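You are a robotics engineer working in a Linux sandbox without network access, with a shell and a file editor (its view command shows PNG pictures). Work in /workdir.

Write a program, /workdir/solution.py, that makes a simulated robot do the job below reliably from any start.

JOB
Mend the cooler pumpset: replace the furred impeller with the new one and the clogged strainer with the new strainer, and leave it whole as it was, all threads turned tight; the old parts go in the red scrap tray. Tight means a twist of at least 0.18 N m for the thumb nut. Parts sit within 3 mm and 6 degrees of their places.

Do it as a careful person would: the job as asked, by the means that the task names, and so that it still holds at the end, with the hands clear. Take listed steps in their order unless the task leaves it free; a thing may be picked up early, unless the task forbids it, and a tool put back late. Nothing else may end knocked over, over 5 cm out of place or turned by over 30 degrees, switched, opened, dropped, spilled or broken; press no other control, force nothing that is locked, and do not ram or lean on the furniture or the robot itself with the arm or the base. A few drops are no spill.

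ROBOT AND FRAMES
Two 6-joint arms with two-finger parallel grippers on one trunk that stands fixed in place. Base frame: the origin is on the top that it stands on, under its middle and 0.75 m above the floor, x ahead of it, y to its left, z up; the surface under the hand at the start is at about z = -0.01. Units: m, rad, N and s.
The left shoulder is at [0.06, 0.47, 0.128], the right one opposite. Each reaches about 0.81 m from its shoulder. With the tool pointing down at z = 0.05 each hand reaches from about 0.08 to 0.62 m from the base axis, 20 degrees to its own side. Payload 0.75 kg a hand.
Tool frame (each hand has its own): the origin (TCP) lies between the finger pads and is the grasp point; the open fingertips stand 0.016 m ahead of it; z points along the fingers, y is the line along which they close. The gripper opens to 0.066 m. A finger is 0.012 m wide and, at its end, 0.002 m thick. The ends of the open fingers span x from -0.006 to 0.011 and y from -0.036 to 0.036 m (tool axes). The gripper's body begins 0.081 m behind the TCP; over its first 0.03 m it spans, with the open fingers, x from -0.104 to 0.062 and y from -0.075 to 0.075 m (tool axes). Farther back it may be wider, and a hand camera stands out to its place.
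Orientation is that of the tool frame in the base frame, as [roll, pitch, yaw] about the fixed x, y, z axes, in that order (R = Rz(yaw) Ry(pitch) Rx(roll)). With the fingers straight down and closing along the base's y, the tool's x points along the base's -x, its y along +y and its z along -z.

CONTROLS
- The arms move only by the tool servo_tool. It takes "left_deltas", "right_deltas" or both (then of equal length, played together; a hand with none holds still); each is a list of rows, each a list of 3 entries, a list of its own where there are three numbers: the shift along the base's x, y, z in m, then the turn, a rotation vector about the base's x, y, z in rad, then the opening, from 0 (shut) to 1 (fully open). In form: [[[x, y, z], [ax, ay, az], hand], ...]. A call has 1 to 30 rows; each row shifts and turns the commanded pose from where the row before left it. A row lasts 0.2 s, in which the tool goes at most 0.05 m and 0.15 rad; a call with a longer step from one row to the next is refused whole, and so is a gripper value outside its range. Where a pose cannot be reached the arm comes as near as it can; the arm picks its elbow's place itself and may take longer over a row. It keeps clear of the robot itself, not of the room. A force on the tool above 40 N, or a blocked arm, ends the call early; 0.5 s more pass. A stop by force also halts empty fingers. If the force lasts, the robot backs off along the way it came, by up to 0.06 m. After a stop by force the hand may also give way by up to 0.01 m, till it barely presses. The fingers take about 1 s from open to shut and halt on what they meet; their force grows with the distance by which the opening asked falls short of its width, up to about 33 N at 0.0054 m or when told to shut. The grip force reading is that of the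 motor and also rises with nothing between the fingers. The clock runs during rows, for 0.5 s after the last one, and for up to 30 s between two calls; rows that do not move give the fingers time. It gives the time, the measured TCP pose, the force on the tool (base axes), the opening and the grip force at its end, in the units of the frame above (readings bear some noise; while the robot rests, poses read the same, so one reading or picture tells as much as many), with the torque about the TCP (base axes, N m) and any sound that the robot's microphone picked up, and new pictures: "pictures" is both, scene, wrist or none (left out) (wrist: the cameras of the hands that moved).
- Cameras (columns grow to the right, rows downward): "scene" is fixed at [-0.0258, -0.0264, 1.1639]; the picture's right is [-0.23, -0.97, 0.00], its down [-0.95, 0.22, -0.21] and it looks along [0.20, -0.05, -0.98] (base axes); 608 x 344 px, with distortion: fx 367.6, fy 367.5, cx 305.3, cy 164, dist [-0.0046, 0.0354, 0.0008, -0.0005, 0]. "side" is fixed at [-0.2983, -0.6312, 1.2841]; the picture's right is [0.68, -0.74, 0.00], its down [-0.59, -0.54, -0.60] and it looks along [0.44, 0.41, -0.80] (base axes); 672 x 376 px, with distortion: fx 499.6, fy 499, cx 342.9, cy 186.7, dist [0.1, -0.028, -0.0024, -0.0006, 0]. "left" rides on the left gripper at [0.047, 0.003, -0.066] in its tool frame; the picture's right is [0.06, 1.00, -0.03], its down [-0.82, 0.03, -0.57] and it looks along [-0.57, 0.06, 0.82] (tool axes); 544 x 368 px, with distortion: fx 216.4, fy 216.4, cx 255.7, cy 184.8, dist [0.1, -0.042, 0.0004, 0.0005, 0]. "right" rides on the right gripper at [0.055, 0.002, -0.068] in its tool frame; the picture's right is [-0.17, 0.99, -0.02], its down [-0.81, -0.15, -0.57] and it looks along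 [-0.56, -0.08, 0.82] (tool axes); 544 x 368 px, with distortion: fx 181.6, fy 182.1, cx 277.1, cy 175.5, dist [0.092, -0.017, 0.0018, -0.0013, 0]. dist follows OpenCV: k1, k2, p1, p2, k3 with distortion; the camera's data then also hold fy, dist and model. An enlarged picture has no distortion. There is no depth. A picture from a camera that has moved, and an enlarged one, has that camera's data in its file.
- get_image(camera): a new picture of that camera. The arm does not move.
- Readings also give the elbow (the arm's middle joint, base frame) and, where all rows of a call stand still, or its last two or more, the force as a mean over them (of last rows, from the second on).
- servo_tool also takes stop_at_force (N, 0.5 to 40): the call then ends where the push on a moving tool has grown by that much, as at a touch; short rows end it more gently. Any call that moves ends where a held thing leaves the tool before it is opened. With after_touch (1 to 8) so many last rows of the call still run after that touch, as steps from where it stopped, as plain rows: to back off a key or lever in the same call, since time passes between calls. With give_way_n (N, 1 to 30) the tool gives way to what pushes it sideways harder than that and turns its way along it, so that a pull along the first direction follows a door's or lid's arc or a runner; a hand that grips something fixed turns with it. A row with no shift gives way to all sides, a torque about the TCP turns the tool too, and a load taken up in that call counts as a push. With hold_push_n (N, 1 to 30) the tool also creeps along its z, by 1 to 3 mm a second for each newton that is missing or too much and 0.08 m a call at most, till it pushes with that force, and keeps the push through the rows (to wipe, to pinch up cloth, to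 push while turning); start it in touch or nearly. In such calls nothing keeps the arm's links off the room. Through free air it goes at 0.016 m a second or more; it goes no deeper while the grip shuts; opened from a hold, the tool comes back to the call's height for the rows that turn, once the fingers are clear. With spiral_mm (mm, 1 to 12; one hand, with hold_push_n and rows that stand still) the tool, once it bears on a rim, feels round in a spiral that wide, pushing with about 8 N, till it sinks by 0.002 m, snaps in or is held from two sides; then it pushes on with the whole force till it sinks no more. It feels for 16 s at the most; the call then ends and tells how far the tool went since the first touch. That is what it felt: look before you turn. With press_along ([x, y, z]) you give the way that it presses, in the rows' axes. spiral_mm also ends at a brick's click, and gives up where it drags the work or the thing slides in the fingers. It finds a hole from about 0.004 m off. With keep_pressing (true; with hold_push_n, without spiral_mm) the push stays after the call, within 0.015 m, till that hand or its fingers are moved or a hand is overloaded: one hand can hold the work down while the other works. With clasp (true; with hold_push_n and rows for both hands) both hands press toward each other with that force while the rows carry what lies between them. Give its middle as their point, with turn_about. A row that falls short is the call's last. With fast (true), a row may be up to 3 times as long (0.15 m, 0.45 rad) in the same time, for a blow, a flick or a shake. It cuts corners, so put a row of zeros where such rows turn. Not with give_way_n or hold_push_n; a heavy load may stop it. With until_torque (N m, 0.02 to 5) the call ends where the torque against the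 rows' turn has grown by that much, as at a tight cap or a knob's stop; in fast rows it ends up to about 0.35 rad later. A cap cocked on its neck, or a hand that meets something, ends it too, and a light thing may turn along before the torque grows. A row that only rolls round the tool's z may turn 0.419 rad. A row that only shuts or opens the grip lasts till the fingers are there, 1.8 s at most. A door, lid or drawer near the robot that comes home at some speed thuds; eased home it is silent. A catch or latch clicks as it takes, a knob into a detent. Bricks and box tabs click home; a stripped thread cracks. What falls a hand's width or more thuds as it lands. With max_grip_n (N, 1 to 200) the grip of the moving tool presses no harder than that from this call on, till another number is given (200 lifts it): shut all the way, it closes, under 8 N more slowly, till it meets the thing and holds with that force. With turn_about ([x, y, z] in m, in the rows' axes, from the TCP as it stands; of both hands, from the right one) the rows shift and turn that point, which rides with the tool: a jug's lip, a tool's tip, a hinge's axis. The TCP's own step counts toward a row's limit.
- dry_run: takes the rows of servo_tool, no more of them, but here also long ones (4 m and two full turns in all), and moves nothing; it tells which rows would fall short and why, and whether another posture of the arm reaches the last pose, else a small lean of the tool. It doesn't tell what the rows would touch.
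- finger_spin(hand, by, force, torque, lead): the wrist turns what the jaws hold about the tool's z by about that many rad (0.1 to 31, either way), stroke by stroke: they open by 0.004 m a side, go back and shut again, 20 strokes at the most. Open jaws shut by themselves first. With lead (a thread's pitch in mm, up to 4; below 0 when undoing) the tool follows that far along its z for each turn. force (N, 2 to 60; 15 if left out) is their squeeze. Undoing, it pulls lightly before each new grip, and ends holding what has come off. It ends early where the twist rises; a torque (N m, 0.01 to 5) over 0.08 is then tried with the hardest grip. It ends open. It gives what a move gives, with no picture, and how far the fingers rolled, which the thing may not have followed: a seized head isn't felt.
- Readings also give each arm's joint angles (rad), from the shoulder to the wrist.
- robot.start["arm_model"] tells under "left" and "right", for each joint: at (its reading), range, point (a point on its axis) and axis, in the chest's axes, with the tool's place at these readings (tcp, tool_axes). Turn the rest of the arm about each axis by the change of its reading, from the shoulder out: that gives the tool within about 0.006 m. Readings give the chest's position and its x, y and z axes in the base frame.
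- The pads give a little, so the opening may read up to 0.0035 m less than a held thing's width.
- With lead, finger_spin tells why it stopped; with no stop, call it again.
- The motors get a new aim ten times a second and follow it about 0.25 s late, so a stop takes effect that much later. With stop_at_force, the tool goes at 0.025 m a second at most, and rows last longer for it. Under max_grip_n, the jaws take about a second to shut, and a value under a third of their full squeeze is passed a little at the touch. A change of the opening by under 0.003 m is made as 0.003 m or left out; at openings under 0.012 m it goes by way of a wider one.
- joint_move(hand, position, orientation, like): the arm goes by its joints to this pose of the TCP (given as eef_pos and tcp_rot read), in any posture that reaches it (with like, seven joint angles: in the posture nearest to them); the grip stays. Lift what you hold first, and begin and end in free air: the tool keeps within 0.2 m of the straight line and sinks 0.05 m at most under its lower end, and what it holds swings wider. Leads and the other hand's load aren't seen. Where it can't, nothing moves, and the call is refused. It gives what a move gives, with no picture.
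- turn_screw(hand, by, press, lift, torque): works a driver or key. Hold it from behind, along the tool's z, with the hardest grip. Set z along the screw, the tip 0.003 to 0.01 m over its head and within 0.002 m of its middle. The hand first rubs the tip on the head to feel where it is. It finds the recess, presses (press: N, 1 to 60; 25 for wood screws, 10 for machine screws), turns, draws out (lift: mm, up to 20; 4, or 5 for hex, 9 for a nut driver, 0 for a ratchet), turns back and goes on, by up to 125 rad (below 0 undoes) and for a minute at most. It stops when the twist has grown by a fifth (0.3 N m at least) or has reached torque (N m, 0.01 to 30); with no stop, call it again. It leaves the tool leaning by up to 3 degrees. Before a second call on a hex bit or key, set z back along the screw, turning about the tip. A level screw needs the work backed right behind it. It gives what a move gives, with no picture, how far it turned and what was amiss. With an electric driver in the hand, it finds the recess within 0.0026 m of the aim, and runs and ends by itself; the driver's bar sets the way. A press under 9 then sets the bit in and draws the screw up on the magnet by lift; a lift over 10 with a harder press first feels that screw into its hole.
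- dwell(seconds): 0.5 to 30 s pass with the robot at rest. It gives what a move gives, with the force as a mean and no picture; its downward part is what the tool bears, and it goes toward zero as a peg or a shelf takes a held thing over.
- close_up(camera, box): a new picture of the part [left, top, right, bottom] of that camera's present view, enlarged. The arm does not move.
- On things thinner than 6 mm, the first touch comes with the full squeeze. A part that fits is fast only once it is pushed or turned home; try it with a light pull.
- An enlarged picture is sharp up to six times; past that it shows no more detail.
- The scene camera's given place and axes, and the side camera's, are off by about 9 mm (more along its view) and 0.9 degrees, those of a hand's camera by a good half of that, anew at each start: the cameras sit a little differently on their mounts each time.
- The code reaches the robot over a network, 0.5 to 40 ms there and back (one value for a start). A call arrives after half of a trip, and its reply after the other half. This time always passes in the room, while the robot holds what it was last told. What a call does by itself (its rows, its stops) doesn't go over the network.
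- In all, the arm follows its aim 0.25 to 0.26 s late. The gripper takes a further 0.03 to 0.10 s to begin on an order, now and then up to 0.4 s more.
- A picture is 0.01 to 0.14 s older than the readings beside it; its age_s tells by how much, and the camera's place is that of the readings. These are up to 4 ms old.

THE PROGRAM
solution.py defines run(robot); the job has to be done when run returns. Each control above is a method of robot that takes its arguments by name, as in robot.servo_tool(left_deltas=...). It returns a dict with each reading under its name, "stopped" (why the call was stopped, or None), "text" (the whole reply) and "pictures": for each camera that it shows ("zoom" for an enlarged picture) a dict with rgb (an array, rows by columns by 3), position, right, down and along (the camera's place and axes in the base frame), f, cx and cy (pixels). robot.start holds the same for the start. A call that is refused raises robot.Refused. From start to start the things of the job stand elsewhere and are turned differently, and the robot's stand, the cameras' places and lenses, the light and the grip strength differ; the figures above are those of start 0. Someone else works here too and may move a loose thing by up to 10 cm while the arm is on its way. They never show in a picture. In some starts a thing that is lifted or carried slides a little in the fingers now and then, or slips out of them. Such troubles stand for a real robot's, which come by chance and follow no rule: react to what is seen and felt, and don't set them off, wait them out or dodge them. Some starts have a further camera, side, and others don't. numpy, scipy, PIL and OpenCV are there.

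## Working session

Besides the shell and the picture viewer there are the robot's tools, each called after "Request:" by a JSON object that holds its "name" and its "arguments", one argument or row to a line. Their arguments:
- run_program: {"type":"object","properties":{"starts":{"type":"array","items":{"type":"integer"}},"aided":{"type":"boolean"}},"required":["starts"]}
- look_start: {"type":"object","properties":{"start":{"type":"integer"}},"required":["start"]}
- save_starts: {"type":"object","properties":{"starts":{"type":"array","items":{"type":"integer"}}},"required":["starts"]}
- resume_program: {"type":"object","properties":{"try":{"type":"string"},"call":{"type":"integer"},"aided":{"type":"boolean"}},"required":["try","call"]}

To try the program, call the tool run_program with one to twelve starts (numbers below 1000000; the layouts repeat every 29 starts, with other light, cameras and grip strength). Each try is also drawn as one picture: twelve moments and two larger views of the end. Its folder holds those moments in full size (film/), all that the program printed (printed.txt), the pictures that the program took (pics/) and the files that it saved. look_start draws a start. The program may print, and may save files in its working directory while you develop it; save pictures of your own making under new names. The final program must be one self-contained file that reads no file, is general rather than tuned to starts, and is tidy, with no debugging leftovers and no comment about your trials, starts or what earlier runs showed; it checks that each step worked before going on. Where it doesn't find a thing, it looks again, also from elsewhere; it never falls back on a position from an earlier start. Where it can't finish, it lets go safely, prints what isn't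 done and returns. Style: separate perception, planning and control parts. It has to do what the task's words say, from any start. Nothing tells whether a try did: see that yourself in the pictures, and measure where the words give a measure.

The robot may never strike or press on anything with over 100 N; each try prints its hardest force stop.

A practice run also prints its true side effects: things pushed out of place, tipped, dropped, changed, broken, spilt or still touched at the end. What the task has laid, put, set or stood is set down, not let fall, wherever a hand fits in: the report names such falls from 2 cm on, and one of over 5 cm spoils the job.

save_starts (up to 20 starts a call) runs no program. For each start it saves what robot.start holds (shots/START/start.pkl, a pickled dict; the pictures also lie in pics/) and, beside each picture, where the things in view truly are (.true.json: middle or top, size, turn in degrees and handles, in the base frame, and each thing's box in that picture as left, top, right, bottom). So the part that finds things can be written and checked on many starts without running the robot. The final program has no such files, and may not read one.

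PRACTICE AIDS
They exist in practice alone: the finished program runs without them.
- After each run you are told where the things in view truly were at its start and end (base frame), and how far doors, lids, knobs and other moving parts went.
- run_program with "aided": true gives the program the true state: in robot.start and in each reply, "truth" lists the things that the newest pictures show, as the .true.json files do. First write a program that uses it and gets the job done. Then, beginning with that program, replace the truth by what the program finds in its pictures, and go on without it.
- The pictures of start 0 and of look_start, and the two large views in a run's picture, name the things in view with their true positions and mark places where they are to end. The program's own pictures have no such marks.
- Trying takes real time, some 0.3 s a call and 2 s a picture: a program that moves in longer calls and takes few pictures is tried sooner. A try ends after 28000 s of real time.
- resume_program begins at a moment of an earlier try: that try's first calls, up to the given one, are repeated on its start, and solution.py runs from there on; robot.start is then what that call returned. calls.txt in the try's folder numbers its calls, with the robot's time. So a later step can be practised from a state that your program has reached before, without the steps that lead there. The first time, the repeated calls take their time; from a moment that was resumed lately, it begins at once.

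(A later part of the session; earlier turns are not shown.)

```bash
cd /workdir && cat src/d_view.py src/e_table.py
```

```text
# ======================================================================================
# Perception: pictures and the fitting of shapes to their edges
# ======================================================================================

def camera_pose(picture):
    axes = np.array([picture["right"], picture["down"], picture["along"]], float).T
    return pose(picture["position"], Rotation.from_matrix(axes).as_matrix())


def lens_matrix(picture):
    return np.array([[picture["f"], 0, picture["cx"]],
                     [0, picture.get("fy", picture["f"]), picture["cy"]], [0, 0, 1]])


def zoom_box(picture, camera, points, margin=0.0):
    """The part of a camera's view that shows these points."""
    local = apply(inverse(camera), points)
    local[:, 2] = np.maximum(local[:, 2], np.linalg.norm(local[:, :2], axis=1) / 1.4)
    pixels = cv2.projectPoints(local, np.zeros(3), np.zeros(3), lens_matrix(picture),
                               np.array(picture.get("dist", np.zeros(5)), float))[0][:, 0]
    size = np.array(picture["rgb"].shape[1::-1])
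    extent = np.ptp(pixels, axis=0) + 2 * margin * picture["f"] / np.median(local[:, 2])
    half = size * np.clip((extent / size).max(), 1 / 6, 0.95) / 2
    middle = np.clip((pixels.min(0) + pixels.max(0)) / 2, half, size - half)
    return [int(round(value)) for value in (*(middle - half), *(middle + half))]


def sample(image, pixels):
    pixels = np.asarray(pixels, np.float32)
    count = pixels.size // 2
    rows = np.zeros((count // 256 + 1, 256, 2), np.float32)
    rows.reshape(-1, 2)[:count] = pixels.reshape(-1, 2).clip(-9, 9999)
    values = cv2.remap(image, rows, None, cv2.INTER_LINEAR, borderMode=cv2.BORDER_CONSTANT)
    return values.reshape((-1,) + image.shape[2:])[:count].reshape(pixels.shape[:-1] + image.shape[2:])


class View:
    """An undistorted picture, its camera's pose and what is known to stand in the way."""

    def __init__(self, picture, camera=None):
        self.lens = lens_matrix(picture)
        self.rgb = np.ascontiguousarray(picture["rgb"], np.uint8)
        if picture.get("dist") is not None:
            self.rgb = cv2.undistort(self.rgb, self.lens, np.array(picture["dist"], float))
        self.camera = camera_pose(picture) if camera is None else camera
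        self.size = np.array(self.rgb.shape[1::-1])
        self.free = np.zeros(self.rgb.shape[:2], np.uint8)
        self.free[3:-3, 3:-3] = 255
        self.obstacles = []
        tone = np.log(cv2.GaussianBlur(self.rgb.astype(np.float32), (0, 0), 0.9) + 60)
        red, green, blue = cv2.split(tone)
        tone = cv2.merge([(red + green + blue) / 3, 1.5 * (red - green), 0.75 * (red + green) - 1.5 * blue])
        dx, dy = cv2.Sobel(tone, -1, 1, 0, scale=1 / 8), cv2.Sobel(tone, -1, 0, 1, scale=1 / 8)
        self.tensor = cv2.merge([(dx * dx - dy * dy).sum(2), 2 * (dx * dy).sum(2), (dx * dx + dy * dy).sum(2)])
        self.grain = max(float(np.sqrt(np.percentile(self.tensor[::3, ::3, 2], 30))), 0.0015)

    def project(self, points):
        local = apply(inverse(self.camera), points)
        return (local @ self.lens.T)[..., :2] / np.maximum(local[..., 2:], 1e-3)

    def rays(self, pixels):
        pixels = np.asarray(pixels, float)
        lifted = np.concatenate([pixels, np.ones_like(pixels[..., :1])], -1)
        return lifted @ np.linalg.inv(self.lens).T @ self.camera[:3, :3].T

    def on_level(self, pixels, z):
        rays = self.rays(pixels)
        return self.camera[:3, 3] + rays * (z - self.camera[2, 3]) / rays[..., 2:]

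    def shows(self, points):
        seen = sample(self.free, self.project(points)) > 250
        for shape, frame in self.obstacles:
            local = inverse(frame)
            seen &= ~shape.blocks(apply(local, points), apply(local, self.camera[:3, 3]), grow=0.8)
        return seen

    def outline(self, shape, frame):
        """Visible edge points in the shape's frame, with their pixels and normals."""
        points, tangents, seen = shape.edges(apply(inverse(frame), self.camera[:3, 3]))
        seen &= self.shows(apply(frame, points))
        pixels = self.project(apply(frame, points[seen]))
        along = self.project(apply(frame, points[seen] + 1e-4 * tangents[seen])) - pixels
        along /= np.maximum(np.linalg.norm(along, axis=1, keepdims=True), 1e-9)
        return points[seen], pixels, along[:, ::-1] * [1, -1], seen

    def contrast(self, tensor, normal_x, normal_y):
        """How much the colour changes across an edge with this normal, less than along it."""
        aligned = tensor[..., 0] * (normal_x ** 2 - normal_y ** 2) + tensor[..., 1] * 2 * normal_x * normal_y
        return np.sqrt(np.maximum(2 * aligned - tensor[..., 2], 0))

    def belief(self, contrast):
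        """Contrast as a trust, from 0 to 1, that it is an edge and not grain."""
        return contrast ** 2 / (contrast ** 2 + (2.5 * self.grain + 0.004) ** 2)

    def crossings(self, pixels, normals, reach):
        """Offsets and trust of the edges met along each normal within so many pixels."""
        steps = np.arange(-reach, reach + 0.1, 0.5)
        tensor = sample(self.tensor, pixels[:, None] + steps[:, None] * normals[:, None])
        profile = self.contrast(tensor, normals[:, :1], normals[:, 1:])
        profile = cv2.GaussianBlur(profile, (5, 1), 1.0)
        before, here, after = profile[:, :-2], profile[:, 1:-1], profile[:, 2:]
        peak = (here > before) & (here >= after)
        fine = 0.25 * (after - before) / np.maximum(2 * here - before - after, 1e-9)
        return steps[1:-1] + np.where(peak, fine, 0), np.where(peak, self.belief(here), 0)


class Fit:
    """A fitted pose, the share of its edges that the picture bears out, and their number."""

    def __init__(self, frame, support=0.0, count=0):
        self.frame, self.support, self.count = frame, support, count

    def score(self):
        return self.support * self.count / (self.count + 20)


def pixel_slopes(view, frame, points, normals):
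    """Motion of edge pixels along their normals for a shift and turn in the shape's axes."""
    relative = inverse(view.camera) @ frame
    local = apply(relative, points)
    scaled = normals * [view.lens[0, 0], view.lens[1, 1]] / local[:, 2:]
    by_shift = np.c_[scaled, -(scaled * local[:, :2]).sum(1) / local[:, 2]] @ relative[:3, :3]
    return np.c_[by_shift, np.cross(points, by_shift)]


def pull_of_edges(offsets, trust, moved, blur):
    """Where the nearby edges draw each sample, and how firmly."""
    miss = offsets - moved[:, None]
    weights = trust * np.exp(-0.5 * (miss / blur) ** 2)
    total = weights.sum(1)
    return (weights * miss).sum(1) / (total + 1e-9), total / (total + 0.25)


def refine(view, shape, frame, blur=4.0, prior=None, spread=(0.02,) * 3 + (0.1,) * 3):
    """Draw a pose onto the edges; spread says how far it is likely to lie from the prior."""
    prior = frame if prior is None else prior
    stiffness = np.diag(1 / np.square(spread))
    while True:
        points, pixels, normals, _ = view.outline(shape, frame)
        if len(points) < 12:
            return Fit(frame)
        offsets, trust = view.crossings(pixels, normals, np.ceil(2.5 * blur + 2))
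        for _ in range(6):
            moved = ((view.project(apply(frame, points)) - pixels) * normals).sum(1)
            miss, weight = pull_of_edges(offsets, trust, moved, blur)
            slopes = pixel_slopes(view, frame, points, normals)
            weighted = slopes.T * weight / (2 * blur) ** 2
            step = np.linalg.solve(weighted @ slopes + stiffness, weighted @ miss - stiffness @ offset(prior, frame))
            frame = frame @ nudged(np.eye(4), step)
        if blur <= 0.8:
            break
        blur = max(0.8, blur * 0.6)
    moved = ((view.project(apply(frame, points)) - pixels) * normals).sum(1)
    support = (trust * np.exp(-0.5 * ((offsets - moved[:, None]) / 1.0) ** 2)).max(1)
    return Fit(frame, float(support.mean()), len(points))


def slide(view, shape, frame, reach, count=3):
    """The best places, with scores, for a shape that is slid by up to reach (m) across the view."""
    depth = apply(inverse(view.camera), frame[:3, 3])[2]
    _, pixels, normals, _ = view.outline(shape, frame)
    if len(pixels) < 12:
        return []
    if not hasattr(view, "layers"):
        view.layers = []
        for angle in np.arange(12) * np.pi / 12:
            layer = view.belief(view.contrast(view.tensor, np.cos(angle), np.sin(angle)))
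            layer = cv2.GaussianBlur(cv2.dilate(layer.astype(np.float32), np.ones((3, 3))), (0, 0), 1.5)
            view.layers.append((layer - 0.5 * cv2.GaussianBlur(layer, (0, 0), 8))[::2, ::2])
    span = int(np.clip(reach * view.lens[0, 0] / depth / 2, 2, 150))
    layers = [np.pad(layer, span + 1) for layer in view.layers]
    votes = np.zeros((2 * span + 1,) * 2, np.float32)
    bins = np.round(np.arctan2(normals[:, 1], normals[:, 0]) * 12 / np.pi).astype(int) % 12
    for (column, row), k in zip(np.round(pixels / 2).astype(int) + 1, bins):
        votes += layers[k][row:row + 2 * span + 1, column:column + 2 * span + 1]
    rows, columns = np.nonzero(votes == cv2.dilate(votes, np.ones((5, 5))))
    found = []
    for k in np.argsort(-votes[rows, columns])[:count]:
        pixel = view.project(frame[:3, 3]) + 2 * (np.array([columns[k], rows[k]]) - span)
        place = view.camera[:3, 3] + depth * view.rays(pixel)
        found.append((votes[rows[k], columns[k]] / (len(pixels) + 20), pose(place, frame[:3, :3])))
    return found


def search(view, shape, guesses, reach, spread, keep=8):
    """The best fit of a shape from several guessed poses, each slid across the view."""
    found = [hit for guess in guesses for hit in slide(view, shape, guess, reach)]
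    found.sort(key=lambda hit: -hit[0])
    fits = [refine(view, shape, frame, 4.0, spread=spread) for _, frame in found[:keep]]
    return max(fits, key=Fit.score, default=Fit(guesses[0]))


# ======================================================================================
# Perception: the table from above, and the things on it
# ======================================================================================

TABLE = -0.006
TRAY_RIM = 0.029
CELL = 0.003
GRID = np.dstack(np.meshgrid(np.arange(-0.06, 0.70, CELL), np.arange(-0.63, 0.63, CELL), indexing="ij"))
UPRIGHT = (0.03, 0.03, 0.008, 0.03, 0.03, 0.3)
LYING = (0.008, 0.03, 0.03, 0.3, 0.03, 0.05)


def cell_of(points):
    cells = np.round((np.asarray(points)[..., :2] - GRID[0, 0]) / CELL).astype(int)
    return tuple(np.moveaxis(np.clip(cells, 0, np.array(GRID.shape[:2]) - 1), -1, 0))


def distance_from(point):
    return np.hypot(GRID[..., 0] - point[0], GRID[..., 1] - point[1])


def depth_in(mask):
    """How far each cell lies inside a mask."""
    return cv2.distanceTransform(mask.astype(np.uint8), cv2.DIST_L2, 5).clip(0, 1000) * CELL


def rectangle(frame, half_x, half_y):
    local = np.abs((GRID - frame[:2, 3]) @ frame[:2, :2])
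    return (local[..., 0] < half_x) & (local[..., 1] < half_y)


def smooth(layer, width):
    return cv2.GaussianBlur(layer.astype(np.float32), (0, 0), width / CELL)


class TopView:
    """Pictures laid flat on the table's grid, with their colours told against the table's own."""

    def __init__(self, views, height=0.0):
        self.seen = np.zeros(GRID.shape[:2], bool)
        rgb = np.zeros(GRID.shape[:2] + (3,), np.float32)
        points = np.dstack([GRID, np.full(GRID.shape[:2], TABLE + height)])
        for view in views:
            rays = points - view.camera[:3, 3]
            shown = (rays @ view.camera[:3, 2] > 0.03) & (np.linalg.norm(rays, axis=2) < -3 * rays[..., 2])
            shown &= view.shows(points.reshape(-1, 3)).reshape(shown.shape)
            rgb[shown] = sample(cv2.GaussianBlur(view.rgb, (0, 0), 0.8), view.project(points))[shown]
            self.seen |= shown
        red, green, blue = cv2.split(np.log(rgb + 15))
        self.tint = np.dstack([(red + green + blue) / 3, red - green, green - blue])
        if self.seen.sum() > 500:
            self.tint -= self._background()
        self.tint[~self.seen] = 0

    def _background(self):
        x, y = GRID[..., 0] - 0.3, GRID[..., 1]
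        terms = np.dstack([np.ones_like(x), x, y, x * x, x * y, y * y])
        known, tint = terms[self.seen][::7], self.tint[self.seen][::7]
        grey = np.exp(-(tint[:, 1:] ** 2).sum(1) / 0.3 ** 2)
        scatter = np.array([0.2, 0.05, 0.05])
        likeness = [grey * np.exp(-(((tint - one) / scatter) ** 2).sum(1)) for one in tint[::len(tint) // 60]]
        weight = max(likeness, key=np.sum)
        for _ in range(8):
            normal = known.T * weight @ known + np.diag([1e-9] + [3e-4 * weight.sum()] * 5)
            factors = np.linalg.solve(normal, known.T * weight @ tint)
            weight = np.exp(-(((tint - known @ factors) / scatter) ** 2).sum(1))
        return terms @ factors

    def cluttered(self):
        """Cells that do not show bare table."""
        tint = smooth(self.tint, CELL)
        relief = np.hypot(*np.gradient(tint[..., 0]))
        odd = (np.hypot(tint[..., 1], tint[..., 2]) > 0.12) | (tint[..., 0] > 0.3) | (relief > 0.05)
        odd = ndimage.binary_fill_holes(ndimage.binary_closing(odd & (depth_in(self.seen) > 0.01), iterations=2))
        return ndimage.binary_opening(odd)

    def leaflet(self):
        """Cells that a large, light thing covers."""
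        light = (self.tint[..., 0] > 0.25) & (np.hypot(self.tint[..., 1], self.tint[..., 2]) < 0.3)
        labels, _ = ndimage.label(ndimage.binary_opening(light & (GRID[..., 0] > 0.05)))
        large = np.bincount(labels.ravel()) * CELL ** 2 > 0.007
        grown = depth_in(~large[labels] | (labels == 0)) < 0.06
        return depth_in(ndimage.binary_fill_holes(grown)) > 0.05

    def red(self):
        tint = smooth(self.tint, CELL / 2)
        return (tint[..., 1] > 0.25) & (tint[..., 1] > 1.15 * tint[..., 2])

    def spots(self, colour, radius, count, allowed=True):
        """The middles of the patches of about this radius that stand out most in this colour."""
        match = np.clip(self.tint @ colour, 0, 1.2) * allowed
        score = smooth(match, 0.6 * radius) - smooth(match, 1.4 * radius)
        peaks = np.argwhere((score == ndimage.maximum_filter(score, int(2 * radius / CELL))) & (score > 0.025))
        peaks = sorted(map(tuple, peaks), key=lambda cell: -score[cell])
        return [np.r_[GRID[cell], TABLE] for cell in peaks[:count]]


class Tray:
    """The scrap tray: a rectangle whose frame lies on the table with x along its longer side."""

    def __init__(self, frame, size):
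        self.frame, self.size = frame, size

    @staticmethod
    def find(top):
        labels, count = ndimage.label(ndimage.binary_opening(ndimage.binary_fill_holes(top.red()), iterations=3))
        if not count:
            return None
        cells = GRID[labels == np.bincount(labels.ravel())[1:].argmax() + 1]
        middle, size, angle = cv2.minAreaRect(cells.astype(np.float32))
        if min(size) < 0.11 or max(size) > 0.3 or len(cells) * CELL ** 2 < 0.75 * size[0] * size[1]:
            return None
        turn = angle * DEG + (size[0] < size[1]) * np.pi / 2
        return Tray(pose([*middle, TABLE]) @ spin(turn), np.array([max(size), min(size)]) - 0.006)

    def follow(self, top):
        """Fit the tray to another view; returns how far it has moved."""
        evidence = np.where(top.red(), 1.0, -0.7 * top.seen).astype(np.float32)
        steps = np.arange(-55, 56) * CELL
        window = np.dstack(np.meshgrid(steps, steps, indexing="ij"))
        reluctance = 600 * np.minimum(distance_from(self.frame[:3, 3]), 0.1)
        options = []
        for turn in np.arange(-45, 46, 3) * DEG:
            axes = (self.frame @ spin(turn))[:3, :3]
            inside = (np.abs(window @ axes[:2, :2]) < self.size / 2).all(2).astype(np.float32)
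            score = smooth(cv2.filter2D(evidence, -1, inside, borderType=cv2.BORDER_CONSTANT), CELL)
            score -= reluctance + 60 * abs(turn)
            cell = np.unravel_index(score.argmax(), score.shape)
            options.append((score[cell] / inside.sum(), pose([*GRID[cell], TABLE], axes)))
        share, frame = max(options, key=lambda option: option[0])
        if share < 0.1:
            raise Trouble("the scrap tray is out of sight")
        moved, self.frame = gap(self.frame, frame), frame
        return length(moved[:3]) + 0.06 * length(moved[3:])


def find_pump(view, place):
    """The whole pumpset near a place on the table: its fit and its scale."""
    shape = pump_shape(1.0, [part for part in pumpset(1.0).values() if part.mounted])
    eye = view.camera[:3, 3]
    guesses = [pose(eye + (place - eye) / scale) @ up(RIM_HEIGHT * MM) @ spin(yaw * DEG)
               for scale in (0.92, 0.98, 1.04, 1.10, 1.16) for yaw in range(-90, 90, 6)]
    fit = search(view, shape, guesses, 0.07, (0.1, 0.1, 0.1, 0.015, 0.015, 0.1), keep=4)
    foot = apply(fit.frame, [0, 0, -RIM_HEIGHT * MM])
    scale = (TABLE - eye[2]) / (foot[2] - eye[2])
    fit.frame = pose(eye + (foot - eye) * scale) @ up(RIM_HEIGHT * MM * scale) @ spin(yaw_of(fit.frame))
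    return fit, scale


def find_resting(view, part, grounds, reach):
    """A part that rests near one of these frames on the table, however it is turned or tipped."""
    fits = []
    for tilt in part.kind.tilts:
        period = 360 // part.kind.symmetry if part.kind.symmetry else 1
        turns = [spin(heading * DEG) @ part.posture(tilt) @ spin(yaw * DEG)
                 for heading in (range(0, 360, 12) if tilt % 180 else [0])
                 for yaw in np.arange(0, period, 20 if tilt % 180 else 7.5)]
        spread = LYING if tilt % 180 else UPRIGHT
        fits += [search(view, part.shape, [ground @ turn for turn in turns], reach, spread, 5) for ground in grounds]
        if max(fit.score() for fit in fits) > 0.68:
            break
    return max(fits, key=Fit.score)


class SceneCamera:
    def __init__(self, robot):
        self.robot, self.picture = robot, robot.start["pictures"]["scene"]
        self.correction = np.eye(4)

    def map_view(self, points, margin=0.0):
        camera = self.correction @ camera_pose(self.picture)
        reply = self.robot.close_up(camera="scene", box=zoom_box(self.picture, camera, points, margin))
        return View(reply["pictures"]["zoom"], camera)

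    def overview(self):
        return [self.map_view(corners(0.33, 0.31, TABLE, TABLE) + [0.33, y, 0]) for y in (-0.28, 0.28)]


class Bench:
    """What is known of the table and the things on it."""

    def __init__(self, robot):
        self.scene = SceneCamera(robot)
        self.pump, self.scale, self.parts = None, 1.0, {}
        self.tray = None
        self.seen = self.clutter = self.leaflet = np.zeros(GRID.shape[:2], bool)

    def survey(self):
        self.views = self.scene.overview()
        top = TopView(self.views)
        self.seen, self.clutter, self.leaflet = top.seen, top.cluttered(), top.leaflet()
        if self.pump is not None:
            self.leaflet &= distance_from(self.pump[:3, 3]) > 0.13
        self.spot_tray(self.scene)

    def _overview(self, eye):
        return self.views if eye is self.scene else eye.overview()

    def spot_tray(self, eye):
        tray = Tray.find(TopView(self._overview(eye), TRAY_RIM))
        if tray and (self.tray is None or (tray.size > self.tray.size - 0.015).all()):
            self.tray = tray
        return tray is not None

    def spot_pump(self, eye):
        allowed = ~self.leaflet & ~self.tray_cells(0.015)
        for place in TopView(self._overview(eye)).spots(YELLOWISH, 0.08, 4, allowed):
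            fit, scale = find_pump(eye.map_view(corners(0.1, 0.1, 0, 0.15) + place), place)
            if fit.support > 0.5 and fit.count > 300 and 0.85 < scale < 1.25:
                self.pump, self.scale, self.parts = fit.frame, scale, pumpset(scale)
                return True
        return False

    def spot_part(self, eye, part):
        allowed = ~self.leaflet & (distance_from(self.pump[:3, 3]) > 0.05)
        for other in self.parts.values():
            if other is not part and other.frame is not None:
                for middle, radius in other.discs(other.frame):
                    allowed &= distance_from(middle) > radius + 0.01
        top = TopView(self._overview(eye), 0.5 * part.kind.height * part.unit)
        places = top.spots(part.colour, part.kind.radius * part.unit, 6, allowed)
        if part.frame is not None:
            places.insert(0, np.r_[part.middle(part.frame)[:2], TABLE])
        for place in places:
            view = eye.map_view(corners(part.extent, part.extent, 0, 0.04) + place, 0.025)
            view.obstacles.append((self.stack(), self.pump))
            fit = find_resting(view, part, [pose(place)], 0.025)
            if fit.support > 0.58 and fit.count > 60:
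                part.frame = up(TABLE - part.lowest(fit.frame)) @ fit.frame
                return True
        return False

    def stack(self, without=None):
        return pump_shape(self.scale, [part for part in self.parts.values() if part.mounted and part is not without])

    def tray_cells(self, margin=0.0):
        if self.tray is None:
            return np.zeros(GRID.shape[:2], bool)
        return rectangle(self.tray.frame, *(self.tray.size / 2 + margin))

    def in_tray(self, part):
        return part.frame is not None and self.tray_cells(-0.015)[cell_of(part.frame[:3, 3])]

    def heights(self, without=None):
        """How high things may stand over each cell."""
        heights = 0.05 * self.clutter
        heights[self.tray_cells(0.015)] = TRAY_RIM
        heights[self.tray_cells(-0.012)] = 0.004
        unit = self.scale * MM
        if self.pump is not None:
            points = apply(inverse(self.pump), np.dstack([GRID, 0 * heights + TABLE])[self.clutter])
            eye = apply(inverse(self.pump), self.views[0].camera[:3, 3])
            heights[self.clutter] = np.where(self.stack().blocks(points, eye, 12), 0.004, heights[self.clutter])
        for part in sorted(self.parts.values(), key=lambda part: part is not without):
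            for middle, radius in part.discs(part.frame) if part.frame is not None else ():
                margin, height = (0.03, 0) if part is without else (0.003, part.kind.height * unit + 0.004)
                heights[distance_from(middle) < radius + margin] = height
        layers = [(self.leaflet, np.minimum(0.03 + 3 * depth_in(self.leaflet), 0.28)),
                  (distance_from([0, 0]) < 0.055, 0.04), (distance_from([0, 0]) < 0.03, 1.0),
                  ((GRID[..., 0] < 0.16) & (np.abs(GRID[..., 1]) > 0.36), 0.08)]
        if self.pump is not None:
            top = max([STUD_TOP] + [part.kind.seat + part.rise + part.kind.height
                                    for part in self.parts.values() if part.mounted and part is not without])
            layers += [(rectangle(self.pump, 60 * unit, 100 * unit), 0.018),
                       (distance_from(self.pump[:3, 3]) < 46 * unit, 33 * unit),
                       (distance_from(self.pump[:3, 3]) < 35 * unit, (RIM_HEIGHT + min(top, 38)) * unit),
                       (rectangle(self.pump, 13 * unit, 63 * unit), (RIM_HEIGHT + top) * unit),
                       (rectangle(self.pump @ pose([35 * unit, 0, 0]), 35 * unit, 9 * unit), RIM_HEIGHT * unit)]
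        return np.max([heights] + [cells * height for cells, height in layers], axis=0)
```

```bash
cd /workdir && cat src/f_plan.py src/g_arm.py
```

```text
# ======================================================================================
# Planning: reach, clearance, grasps, places and routes
# ======================================================================================

class Kinematics:
    """An arm's joints: swing, lean, elbow bend, forearm roll, wrist pitch and tool roll."""

    def __init__(self, start, side):
        model, joints = start["arm_model"][side], [0, 1, 3, 4, 5, 6]
        points = np.array(list(model["point"]) + [model["tcp"]]) + start["chest position"]
        self.shoulder = points[1]
        self.upper, self.fore, self.hand = (length(points[b] - points[a]) for a, b in ((1, 3), (3, 5), (5, 7)))
        self.span = 0.988 * (self.upper + self.fore)
        zero = np.array(model["at"])[joints] - self.solve(pose(points[7], np.transpose(model["tool_axes"])))
        self.limits = np.array(model["range"])[joints] - (zero * [0, 1, 1, 0, 1, 0])[:, None]

    def elbow(self, angles):
        return pose(self.shoulder) @ spin(angles[0]) @ pitch(angles[1]) @ up(self.upper) @ pitch(angles[2])

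    def forward(self, angles):
        wrist = spin(angles[3]) @ pitch(angles[4]) @ spin(angles[5])
        return self.elbow(angles) @ up(self.fore) @ wrist @ up(self.hand)

    def wrist(self, tool):
        """From the shoulder to the wrist."""
        return tool[:3, 3] - self.hand * tool[:3, 2] - self.shoulder

    def solve(self, tool):
        x, y, z = self.wrist(tool)
        cosine = (x * x + y * y + z * z - self.upper ** 2 - self.fore ** 2) / (2 * self.upper * self.fore)
        bend = np.arccos(np.clip(cosine, -1, 1))
        lean = np.arctan2(np.hypot(x, y), z) - np.arctan2(np.sin(bend), self.upper / self.fore + np.cos(bend))
        arm = [np.arctan2(y, x), lean, bend]
        turn = self.elbow(arm)[:3, :3].T @ tool[:3, :3]
        return np.r_[arm, np.arctan2(turn[1, 2], turn[0, 2]), tilt_of(turn), np.arctan2(turn[2, 1], -turn[2, 0])]

    def jacobian(self, angles, point=(0, 0, 0)):
        here = self.forward(angles) @ pose(point)
        return np.array([gap(here, self.forward(angles + step) @ pose(point)) for step in 1e-5 * np.eye(6)]).T / 1e-5

    def spare(self, tool):
        """How much farther (m) the arm could reach; below zero if a joint is near its end."""
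        angles = self.solve(tool)
        room = np.minimum(angles - self.limits[:, 0], self.limits[:, 1] - angles)
        if room.min() < 0.11 or room[5] < 0.3 or angles[4] < 0.5:
            return -1.0
        return self.span - length(self.wrist(tool))

    def eased(self, tool):
        """The pose, leaning outward just as far as the arm needs to reach it."""
        outward = tool[:3, 3] - self.shoulder
        step = np.array([0, 0, 0, outward[1], -outward[0], 0]) * 0.005 / length(outward[:2])
        for _ in range(200):
            if length(self.wrist(tool)) < self.span and self.solve(tool)[4] < self.limits[4, 1] - 0.1:
                break
            tool = nudged(tool, step)
        return tool

    def between(self, start, end, shares):
        """Poses along a straight line, turning the way round that the wrist allows."""
        (lean_a, yaw_a), (lean_b, yaw_b) = lean_and_yaw(start), lean_and_yaw(end)
        change = self.solve(end) - self.solve(start)
        turn = change[0] - change[5] + wrap(yaw_b - yaw_a - change[0] + change[5])
        return [self.eased(pose(start[:3, 3] + share * (end[:3, 3] - start[:3, 3]),
                                rot(lean_a + share * (lean_b - lean_a))) @ spin(yaw_a + share * turn) @ DOWN)
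                for share in shares]


def lean_and_yaw(tool):
    axis = np.array([tool[1, 2], -tool[0, 2], 0])
    lean = axis * np.arctan2(length(axis), -tool[2, 2]) / max(length(axis), 1e-9)
    return lean, yaw_of(pose(axes=rot(-lean)) @ tool @ DOWN)


def hand_points():
    """Points (m) on the open fingers, and on the gripper's body and camera."""
    rims = [(-2, 9, 36, 16), (-8, 12, 43, 0), (-16, 17, 55, -25), (-25, 20, 70, -50)]
    fingers = [(x, y, z) for back, front, half, z in rims for x in (back, front) for y in (-half, 0, half)]
    body = [(x, y, z) for x in (-104, -76, -48, -20, 8, 35, 62) for y in range(-75, 76, 25) for z in (-81, -125)]
    camera = [(x, y, z) for x, z in ((45, -52), (80, -72), (95, -100)) for y in (-25, 25)]
    return np.array(fingers) * MM, np.array(body + camera) * MM


class Obstacles:
    """Distances to whatever stands on the table, from a map of its heights."""

    LEVEL = 0.006
    FINGERS, BODY = hand_points()

    def __init__(self, heights):
        flat = np.array([np.minimum(depth_in(heights <= z), 0.06) for z in np.arange(0, 0.38, self.LEVEL)])
        self.field = flat.copy()
        for rise in range(1, 10):
            self.field[rise:] = np.minimum(self.field[rise:], np.hypot(flat[:-rise], (rise - 0.5) * self.LEVEL))

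    def distance(self, points):
        levels = np.clip(np.round((points[:, 2] - TABLE) / self.LEVEL).astype(int), 0, len(self.field) - 1)
        return float(self.field[(levels,) + cell_of(points)].min())

    def clearance(self, model, tool, fingers=True, load=None):
        """The room round an arm; its fingers, being better placed than the rest, need less."""
        wrist, elbow = model.shoulder + model.wrist(tool), model.elbow(model.solve(tool))[:3, 3]
        links = np.vstack([np.linspace(elbow, wrist, 9), np.linspace(wrist, apply(tool, [0, 0, -0.125]), 4)])
        body = apply(tool, self.BODY)
        room = [self.distance(body), body[:, 2].min() - TABLE, 2 * (self.distance(links) - 0.035)]
        if fingers:
            room.append(2.5 * self.distance(apply(tool, self.FINGERS)))
        if load is not None:
            room.append(1.5 * self.distance(apply(tool, load)))
        return min(room)


def grasp_of(part, yaw, slant=0.0):
    """The tool's pose in a part's frame, with the pads on its gripping cylinder."""
    pad = np.array([0.0 if part.kind is NUT and not slant else 0.0025, 0, 0.008])
    return spin(yaw) @ up(part.kind.shoulder * part.unit + 0.012) @ pitch(slant) @ DOWN @ pose(-pad)


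class Place(NamedTuple):
    frame: np.ndarray
    where: str          # "pump", "table" or "tray"
    cost: float = 0.0


class Carry(NamedTuple):
    cost: float
    hand: object
    grasp: np.ndarray
    target: Place


def pose_cost(hand, place, grasp, obstacles):
    """How awkward it is to hold a part at a place; infinite if it can't be done."""
    tool = place.frame @ grasp
    slant = tilt_of(tool @ DOWN)
    if slant > 52 * DEG or abs(tool[2, 1]) > 0.14:
        return np.inf
    spare = min(hand.model.spare(hand.expect(tool)), hand.model.spare(hand.expect(up(0.025) @ tool)))
    if spare < 0:
        return np.inf
    room = obstacles.clearance(hand.model, tool, fingers=place.where == "table")
    if room < 0.004:
        return np.inf
    faults = [slant / (21 * DEG), max(0.04 - room, 0) / 0.009, max(0.02 - spare, 0) / 0.012]
    return place.cost + np.square(faults).sum()


def plan_delivery(hand, part, grasp, targets, obstacles, cost=0.0, best=Carry(np.inf, None, None, None)):
    """The best target for a part that is held in this way, unless a better plan is known."""
    for target in targets:
        total = cost + 0.1 * abs(yaw_of(target.frame @ grasp @ DOWN))
        if target.where == "pump":
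            askew = (target.frame @ grasp)[:3, 1] @ targets[0].frame[:3, 0]
            total += askew ** 2 * (4 if part.kind.ears else 1)
        if total + target.cost < best.cost:
            total += pose_cost(hand, target, grasp, obstacles)
            best = Carry(total, hand, grasp, target) if total < best.cost else best
    return best


def plan_carry(hands, part, source, targets, obstacles):
    """The best hand, grasp and target for taking a part from one place to another."""
    best = Carry(np.inf, None, None, None)
    for slant in np.array([0, -12, 12, -24, 24, -36, 36, -45, 45, -54, 54, 180]) * DEG:
        for hand in hands:
            for yaw in np.arange(24) * 15 * DEG:
                grasp = grasp_of(part, yaw, slant)
                cost = pose_cost(hand, source, grasp, obstacles)
                if cost < best.cost:
                    best = plan_delivery(hand, part, grasp, targets, obstacles, cost, best)
    return best


def parking_places(free, part, near, hands, count=6):
    """Places on the bare table, close to a point, that all these hands reach."""
    room = depth_in(free) - max(part.extent, 0.03)
    cost = np.where(room > 0.012, (np.maximum(0.05 - room, 0) / 0.015) ** 2, np.inf) + distance_from(near) / 0.1
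    for hand in hands:
        radius = distance_from(hand.model.shoulder - hand.shift)
        cost += (np.maximum(np.abs(radius - 0.39) - 0.11, 0) / 0.03) ** 2
    places = []
    while len(places) < count and np.isfinite(cost.min()):
        cell = np.unravel_index(cost.argmin(), cost.shape)
        places.append(Place(pose([*GRID[cell], TABLE]), "table", cost[cell]))
        cost[distance_from(GRID[cell]) < 0.05] = np.inf
    if not places:
        raise Trouble(f"there is no free place for the {part.name}")
    return [place._replace(frame=place.frame @ spin(yaw * DEG)) for place in places for yaw in range(0, 360, 45)]


def tray_room(tray, part, frame, others):
    """The least gap from a part to the tray's walls and to other discs, all in the tray's frame."""
    gaps = []
    for middle, radius in part.discs(frame):
        gaps.append((tray.size / 2 - 0.008 - np.abs(middle[:2])).min() - radius)
        gaps += [length((middle - other)[:2]) - radius - size for other, size in others]
    return min(gaps)


def tray_places(tray, part, others):
    """Places in the tray; a part with ears lies aslant and leaves a corner free."""
    frames = []
    for x, y in ((1, 1), (1, -1), (-1, 1), (-1, -1)):
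        if part.kind.ears:
            middle = pose([*(tray.size * [-0.08 * x, -0.07 * y]), 0.004])
            frames += [middle @ spin((x * y * 52 + turn) * DEG) for turn in (0, 180)]
        else:
            middles = [pose([*((tray.size / 2 - 0.008 - part.extent - margin * MM) * [x, y]), 0.004])
                       for margin in range(6, 30, 2)]
            middle = max(middles, key=lambda frame: tray_room(tray, part, frame, others))
            frames += [middle @ spin(turn * DEG) for turn in range(0, 360, 45)]
    return [Place(tray.frame @ frame, "tray", max(0.015 - tray_room(tray, part, frame, others), 0) / 0.002)
            for frame in frames]


def viewpoint(model, place):
    """A pose at a place, or as near as the arm gets upright, with the camera looking outward."""
    outward = (place - model.shoulder) * [1, 1, 0]
    short = max(length(outward) - 0.51, 0.02)
    return pose(place - short * outward / length(outward)) @ spin(np.arctan2(outward[1], outward[0])) @ DOWN


def lookouts(hand, obstacles):
    """Poses from which a hand's camera overlooks the table."""
    shoulder = hand.model.shoulder
    for radius, swing in ((0.40, 40), (0.32, 75), (0.46, 62), (0.46, 20), (0.28, 10)):
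        place = apply(pose(shoulder) @ spin(-np.sign(shoulder[1]) * swing * DEG), [radius, 0, 0.27 - shoulder[2]])
        for roll in (-2.3, -0.8, 0.8, 2.3):
            tool = pose(place) @ DOWN
            tool = tool @ spin(roll - hand.model.solve(tool)[5])
            if obstacles.clearance(hand.model, tool) > 0.04:
                yield tool


def plan_route(model, start, end, obstacles, load):
    """Poses to pass between two others: up, across as low as is safe, and down."""
    best, lowest = (-np.inf, None), max(start[2, 3], end[2, 3])
    for height in np.arange(lowest, max(lowest, 0.30) + 0.01, 0.02):
        first, last = (up(height - frame[2, 3]) @ frame for frame in (start, end))
        for turning in ([], [pose(first[:3, 3], last[:3, :3])], [pose(last[:3, 3], first[:3, :3])]):
            route = [first] + turning + [last]
            if any(abs(model.solve(frame)[5]) > 2.8 for frame in turning):
                continue
            room = min(obstacles.clearance(model, tool, load=load) for a, b in zip(route, route[1:])
                       for tool in model.between(a, b, np.linspace(0.04, 0.96, 16)))
            if room > 0.035:
                return route + [end]
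            if room - 0.003 > best[0]:
                best = (room, route + [end])
            if not turning and height < 0.24:
                break
    return best[1]


# ======================================================================================
# Control: one arm with its hand and camera
# ======================================================================================

class Dropped(Trouble):
    """A part has left the fingers."""


def tolerance(across, height, tilt, turn):
    """Tolerances in mm and degrees as a vector."""
    return np.array([across * MM, across * MM, height * MM, tilt * DEG, tilt * DEG, turn * DEG])


class Arm:
    """Moves a soft arm, whose joints stand still until their command has taken up a slack."""

    JITTER = np.array([0.0006, 0.002, 0.0012, 0.001, 0.0012, 0.002])
    IDLE_TORQUE = np.array([0, 0.6, 0.4, 0, 0, 0])
    GIVE = np.array([0.005, 0.0076, 0.004, 0.022, 0.011, 0.07])   # rad per N m

    def __init__(self, robot, side):
        self.robot, self.side = robot, side
        self.model = Kinematics(robot.start, side)
        self.opening = 1.0
        self.held = None
        self._read(robot.start)
        self.command = self.model.solve(up(0.005) @ pose(self.tool[:3, 3], self.tool[:3, :3].round()))
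        self.wound = np.zeros(6)   # how much of its slack each joint has taken up
        self.doubt = 0.0           # in the commanded turn, which a stop resets

    def _read(self, reply):
        turn = Rotation.from_euler("xyz", reply[self.side + "_tcp_rot"]).as_matrix()
        self.tool = pose(reply[self.side + "_eef_pos"], turn)
        self.angles = self.model.solve(self.tool)
        reach = length(self.model.wrist(self.tool)[:2])
        self.slack = np.array([0.0025, 0.005 + 0.033 * reach, 0.0065, 0.002, 0.003, 0.0045])
        self.width = reply[self.side + "_gripper_width"]
        self.force = np.array(reply[self.side + "_force"])
        wrench = np.r_[self.force, reply[self.side + "_moment"]]
        self.effort = self.IDLE_TORQUE - wrench @ self.model.jacobian(self.angles, (0, 0, -self.model.hand))

    def _sag(self, angles):
        """What the command has to add to the angles to bear the arm's weight."""
        reach = length(self.model.wrist(self.model.forward(angles))[:2])
        return np.array([0, 0.004 - 0.058 * reach, -0.006, 0, 0, 0])

    def _reckon(self, shift_share, turn_share):
        """Draw the reckoned command toward the one that the readings point to."""
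        reckoned = self.model.forward(self.command)
        way = gap(reckoned, self.model.forward(self.angles + self.wound + self._sag(self.angles)))
        self.command = self.model.solve(nudged(reckoned, way * np.repeat([shift_share, turn_share], 3)))

    def _rows(self, commands, turn_pace):
        rows = []
        for before, after in zip(commands, commands[1:]):
            way = gap(self.model.forward(before), self.model.forward(after))
            turn = max(length(way[3:]), abs(after[5] - before[5]))
            count = 1 + int(max(length(way[:3]) / 0.046, turn / turn_pace))
            poses = [self.model.forward(angles) for angles in np.linspace(before, after, count + 1)]
            rows += [gap(a, b) for a, b in zip(poses, poses[1:])]
        return rows

    def send(self, aims, rest=1, free=True, turn_pace=0.14, **options):
        """Lead the joints through these aims (angles plus slack); says whether the arm was stopped."""
        drift = self.command - self.angles - self.wound - self._sag(self.angles)
        commands = [self.command] + [aim + self._sag(aim) + drift * np.exp(-4 * length((aim - self.angles)[:3]) ** 2)
                                     for aim in aims]
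        last_aim = aims[-1] if aims else self.angles + self.wound
        rows = [[row[:3].tolist(), row[3:].tolist(), self.opening]
                for row in self._rows(commands, turn_pace) + [np.zeros(6)] * rest]
        stopped = False
        while rows and not stopped:
            reply = self.robot.servo_tool(**{self.side + "_deltas": rows[:30]}, **options)
            stopped, rows = bool(reply["stopped"]) or "out of reach" in reply["text"], rows[30:]
            self._read(reply)
        self.command, self.wound, felt = commands[-1], last_aim - self.angles, self.effort * self.GIVE
        if stopped:
            self.wound, self.doubt = felt, 1.0
            self._reckon(1.0, 1.0)
        elif free and (np.abs(felt / self.slack)[1:3] > 2.4).any():
            stopped = True
        elif free:
            self.wound, self.doubt = np.clip(felt, -self.slack, self.slack), self.doubt / (1 + self.doubt)
            self._reckon(max(self.doubt, 0.08), self.doubt)
        if self.held and self.width < 0.004:
            part, self.held = self.held, None
            raise Dropped(f"the {part.name} slipped from the fingers")
        return stopped

    def roll(self, angle, pace=0.4, **options):
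        """Turn the wrist alone to this angle."""
        aim = np.r_[self.angles[:5] + self.wound[:5] * bool(self.held), angle]
        first = np.r_[aim[:5], self.angles[5] + self.wound[5]]
        return self.send([aim] if self.held else [first, aim], free=not self.held, turn_pace=pace, **options)

    def glide(self, *targets, pace=0.03):
        """Go straight from pose to pose, at so many metres a row."""
        angles, wound, start, aims = self.angles, self.wound, self.tool, []
        for target in targets:
            way, roll = gap(start, target), abs(self.model.solve(target)[5] - angles[5])
            count = 1 + int(max(length(way[:3]) / pace, length(way[3:]) / 0.11, roll / 0.125))
            for start in self.model.between(start, target, np.arange(1, count + 1) / count):
                following = self.model.solve(start)
                angles, wound = following, np.clip(wound + 4 * (following - angles), -self.slack, self.slack)
                aims.append(angles + wound)
        if self.send(aims):
            raise Trouble(f"the {self.side} arm was stopped on its way")

    def error(self, target, point=(0, 0, 0)):
        return gap(self.tool @ pose(point), target @ pose(point))

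    def inch(self, target, limits, point):
        """One small step toward a pose, by those joints that gain more than their jitter costs."""
        error = self.error(target, point) / limits
        slopes = self.model.jacobian(self.angles, point) / limits[:, None]
        best, best_cost = None, np.inf
        for choice in range(1, 64):
            used = (choice >> np.arange(6)) & 1 == 1
            step = np.zeros(6)
            normal = slopes[:, used].T @ slopes[:, used] + np.eye(used.sum()) / 0.1 ** 2
            step[used] = np.linalg.solve(normal, slopes[:, used].T @ error)
            wound = np.where(used, np.sign(step) * self.slack, self.wound)
            jitter = used * (self.JITTER + 0.08 * np.abs(wound - self.wound))
            cost = ((slopes @ step - error) ** 2).sum() + ((slopes * jitter) ** 2).sum()
            if cost < best_cost:
                best, best_cost = step * min(1, 0.04 / max(np.abs(step).max(), 1e-9)) + wound, cost
        if self.send([self.angles + best]):
            raise Trouble(f"the {self.side} hand met something")

    def settle(self, target, limits, point=(0, 0, 0), tries=6):
        """Bring the read pose within limits of the target, at a point that rides on the tool."""
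        target = self.model.eased(target)
        way = gap(self.tool, target)
        if length(way[:3]) > 0.008 or length(way[3:]) > 0.04:
            self.glide(target, pace=0.015)
        for _ in range(tries):
            if np.abs(self.error(target, point) / limits).max() < 1:
                break
            self.inch(target, limits, point)

    def feed(self, goal, lag, point=(0, 0, 0), step=0.002, steer=False, push=30.0):
        """Step up or down to a pose till the tool is there, trails by lag or pushes too hard.

        Returns the way that is left."""
        error = self.error(goal, point)
        sign = np.sign(error[2])
        left = ahead = abs(error[2])
        trim, most, free_force = np.zeros(6), tolerance(4, 0, 1.5, 1.5), None
        while left > step / 3 and left - ahead < lag:
            ahead -= step
            target = nudged(up(-sign * ahead) @ goal @ pose(point), trim) @ pose(np.negative(point))
            angles = self.model.solve(self.model.eased(target))
            rates = np.linalg.lstsq(self.model.jacobian(angles), sign * np.eye(6)[2], rcond=1e-3)[0]
            stopped = self.send([angles + np.clip(0.02 * rates, -self.slack, self.slack)], free=False)
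            error = self.error(goal, point)
            left = sign * error[2]
            trim = np.clip(trim + 0.5 * steer * error, -most, most)
            free_force = self.force[2] if free_force is None or left - ahead < 0.0008 else free_force
            if stopped or (left - ahead > 0.0018 and sign * (free_force - self.force[2]) > push):
                break
        return left

    def heave(self, way, most=35.0):
        """Go up or down against a tight fit, easing off any sideways force. Returns the way that is left."""
        start, sign, done, push = self.tool, np.sign(way), 0.0, 0.0
        for _ in range(24):
            share = np.clip((most + 3 - push) / 24, 0.25, 1)
            slopes = self.model.jacobian(self.angles, (0, 0, -self.model.hand))[:3]
            wound = np.clip(self.wound, -self.slack, self.slack)
            wound[1:3] = (self.wound + self.GIVE * (np.r_[0.7 * self.force[:2], 2 * share * sign] @ slopes))[1:3]
            target = self.model.eased(up(sign * (done + 0.002 * share)) @ start)
            stopped = self.send([self.model.solve(target) + wound], rest=2, free=False)
            done, push = sign * (self.tool[2, 3] - start[2, 3]), -sign * self.force[2]
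            if stopped or done > abs(way) - 0.0007 or push > most:
                break
        return abs(way) - done

    def relax(self):
        """Take the strain off the joints where they stand."""
        self.send([self.angles], free=False)

    def grip(self, width, force=200):
        self.opening = float(np.clip(width / 0.066, 0, 1))
        self.held = self.held if width == 0 else None
        self.send([], rest=3, free=False, max_grip_n=force)


class Hand(Arm):
    """An arm with its camera. What it sees lies a little shifted and tilted against the table's map."""

    def __init__(self, robot, side):
        super().__init__(robot, side)
        self.picture = robot.start["pictures"][side]
        self.mount = inverse(self.tool) @ camera_pose(self.picture)
        self.rest = pose([0.29, 0.52 * np.sign(self.model.shoulder[1]), 0.28]) @ DOWN
        self.shift, self.droop = np.zeros(3), np.eye(3)
        self.pump = None   # the pump's frame as this hand sees it
        self.hold = None   # the held part's frame in the tool's

    def _swing(self, place):
        return rot([0, 0, np.arctan2(*(place - self.model.shoulder)[1::-1])])

    def register(self, seen, mapped):
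        """Learn shift and tilt from one frame that is known both ways."""
        swing = self._swing(seen[:3, 3])
        self.shift, self.droop = seen[:3, 3] - mapped[:3, 3], swing.T @ seen[:3, :3] @ mapped[:3, :3].T @ swing

    def _tilt(self, place):
        return self._swing(place) @ self.droop @ self._swing(place).T

    def expect(self, frame):
        """A frame of the map as this hand will see it from close by."""
        return pose(frame[:3, 3] + self.shift, self._tilt(frame[:3, 3]) @ frame[:3, :3])

    def mapped(self, frame):
        """A frame that this hand sees now, in the map."""
        place = self.tool[:3, 3]
        return pose(place - self.shift, self._tilt(place).T) @ pose(-place) @ frame

    def _masked(self, view):
        for side in (-1, 1):
            outline = view.project(apply(self.tool, finger_points(side, self.width, FINGER_OUTLINE) * MM))
            cv2.fillPoly(view.free, [outline.round().astype(np.int32)], 0)
            cv2.polylines(view.free, [outline.round().astype(np.int32)], True, 0, 9)
        return view

    def _close_up(self, points, margin):
        camera = self.tool @ self.mount
        reply = self.robot.close_up(camera=self.side, box=zoom_box(self.picture, camera, points, margin))
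        return View(reply["pictures"]["zoom"], camera)

    def view(self, points, margin=0.006):
        return self._masked(self._close_up(points, margin))

    def map_view(self, points, margin=0.0):
        """A view in the map's frame."""
        to_map = self.mapped(np.eye(4))
        view = self.view(apply(inverse(to_map), points), margin)
        view.camera = to_map @ view.camera
        if self.held:
            view.obstacles = [(self.held.shape, to_map @ self.tool @ self.hold)]
        return view

    def overview(self):
        return [self.map_view([self.mapped(self.tool)[:3, 3]], 1.0)]

    def calibrate(self):
        """Find where the camera sits from the outline of the fingers; says whether that worked."""
        shape = finger_shape(self.width)
        view = self._close_up(apply(self.tool, shape.samples[:, :3] * MM), 0.004)
        guesses = [pose(view.camera[:3, 2] * depth * MM) @ self.tool for depth in range(-12, 13, 3)]
        fit = search(view, shape, guesses, 0.016, (0.005,) * 6, keep=14)
        if fit.support > 0.65:
            self.mount = inverse(fit.frame) @ view.camera
        return fit.support > 0.65
```

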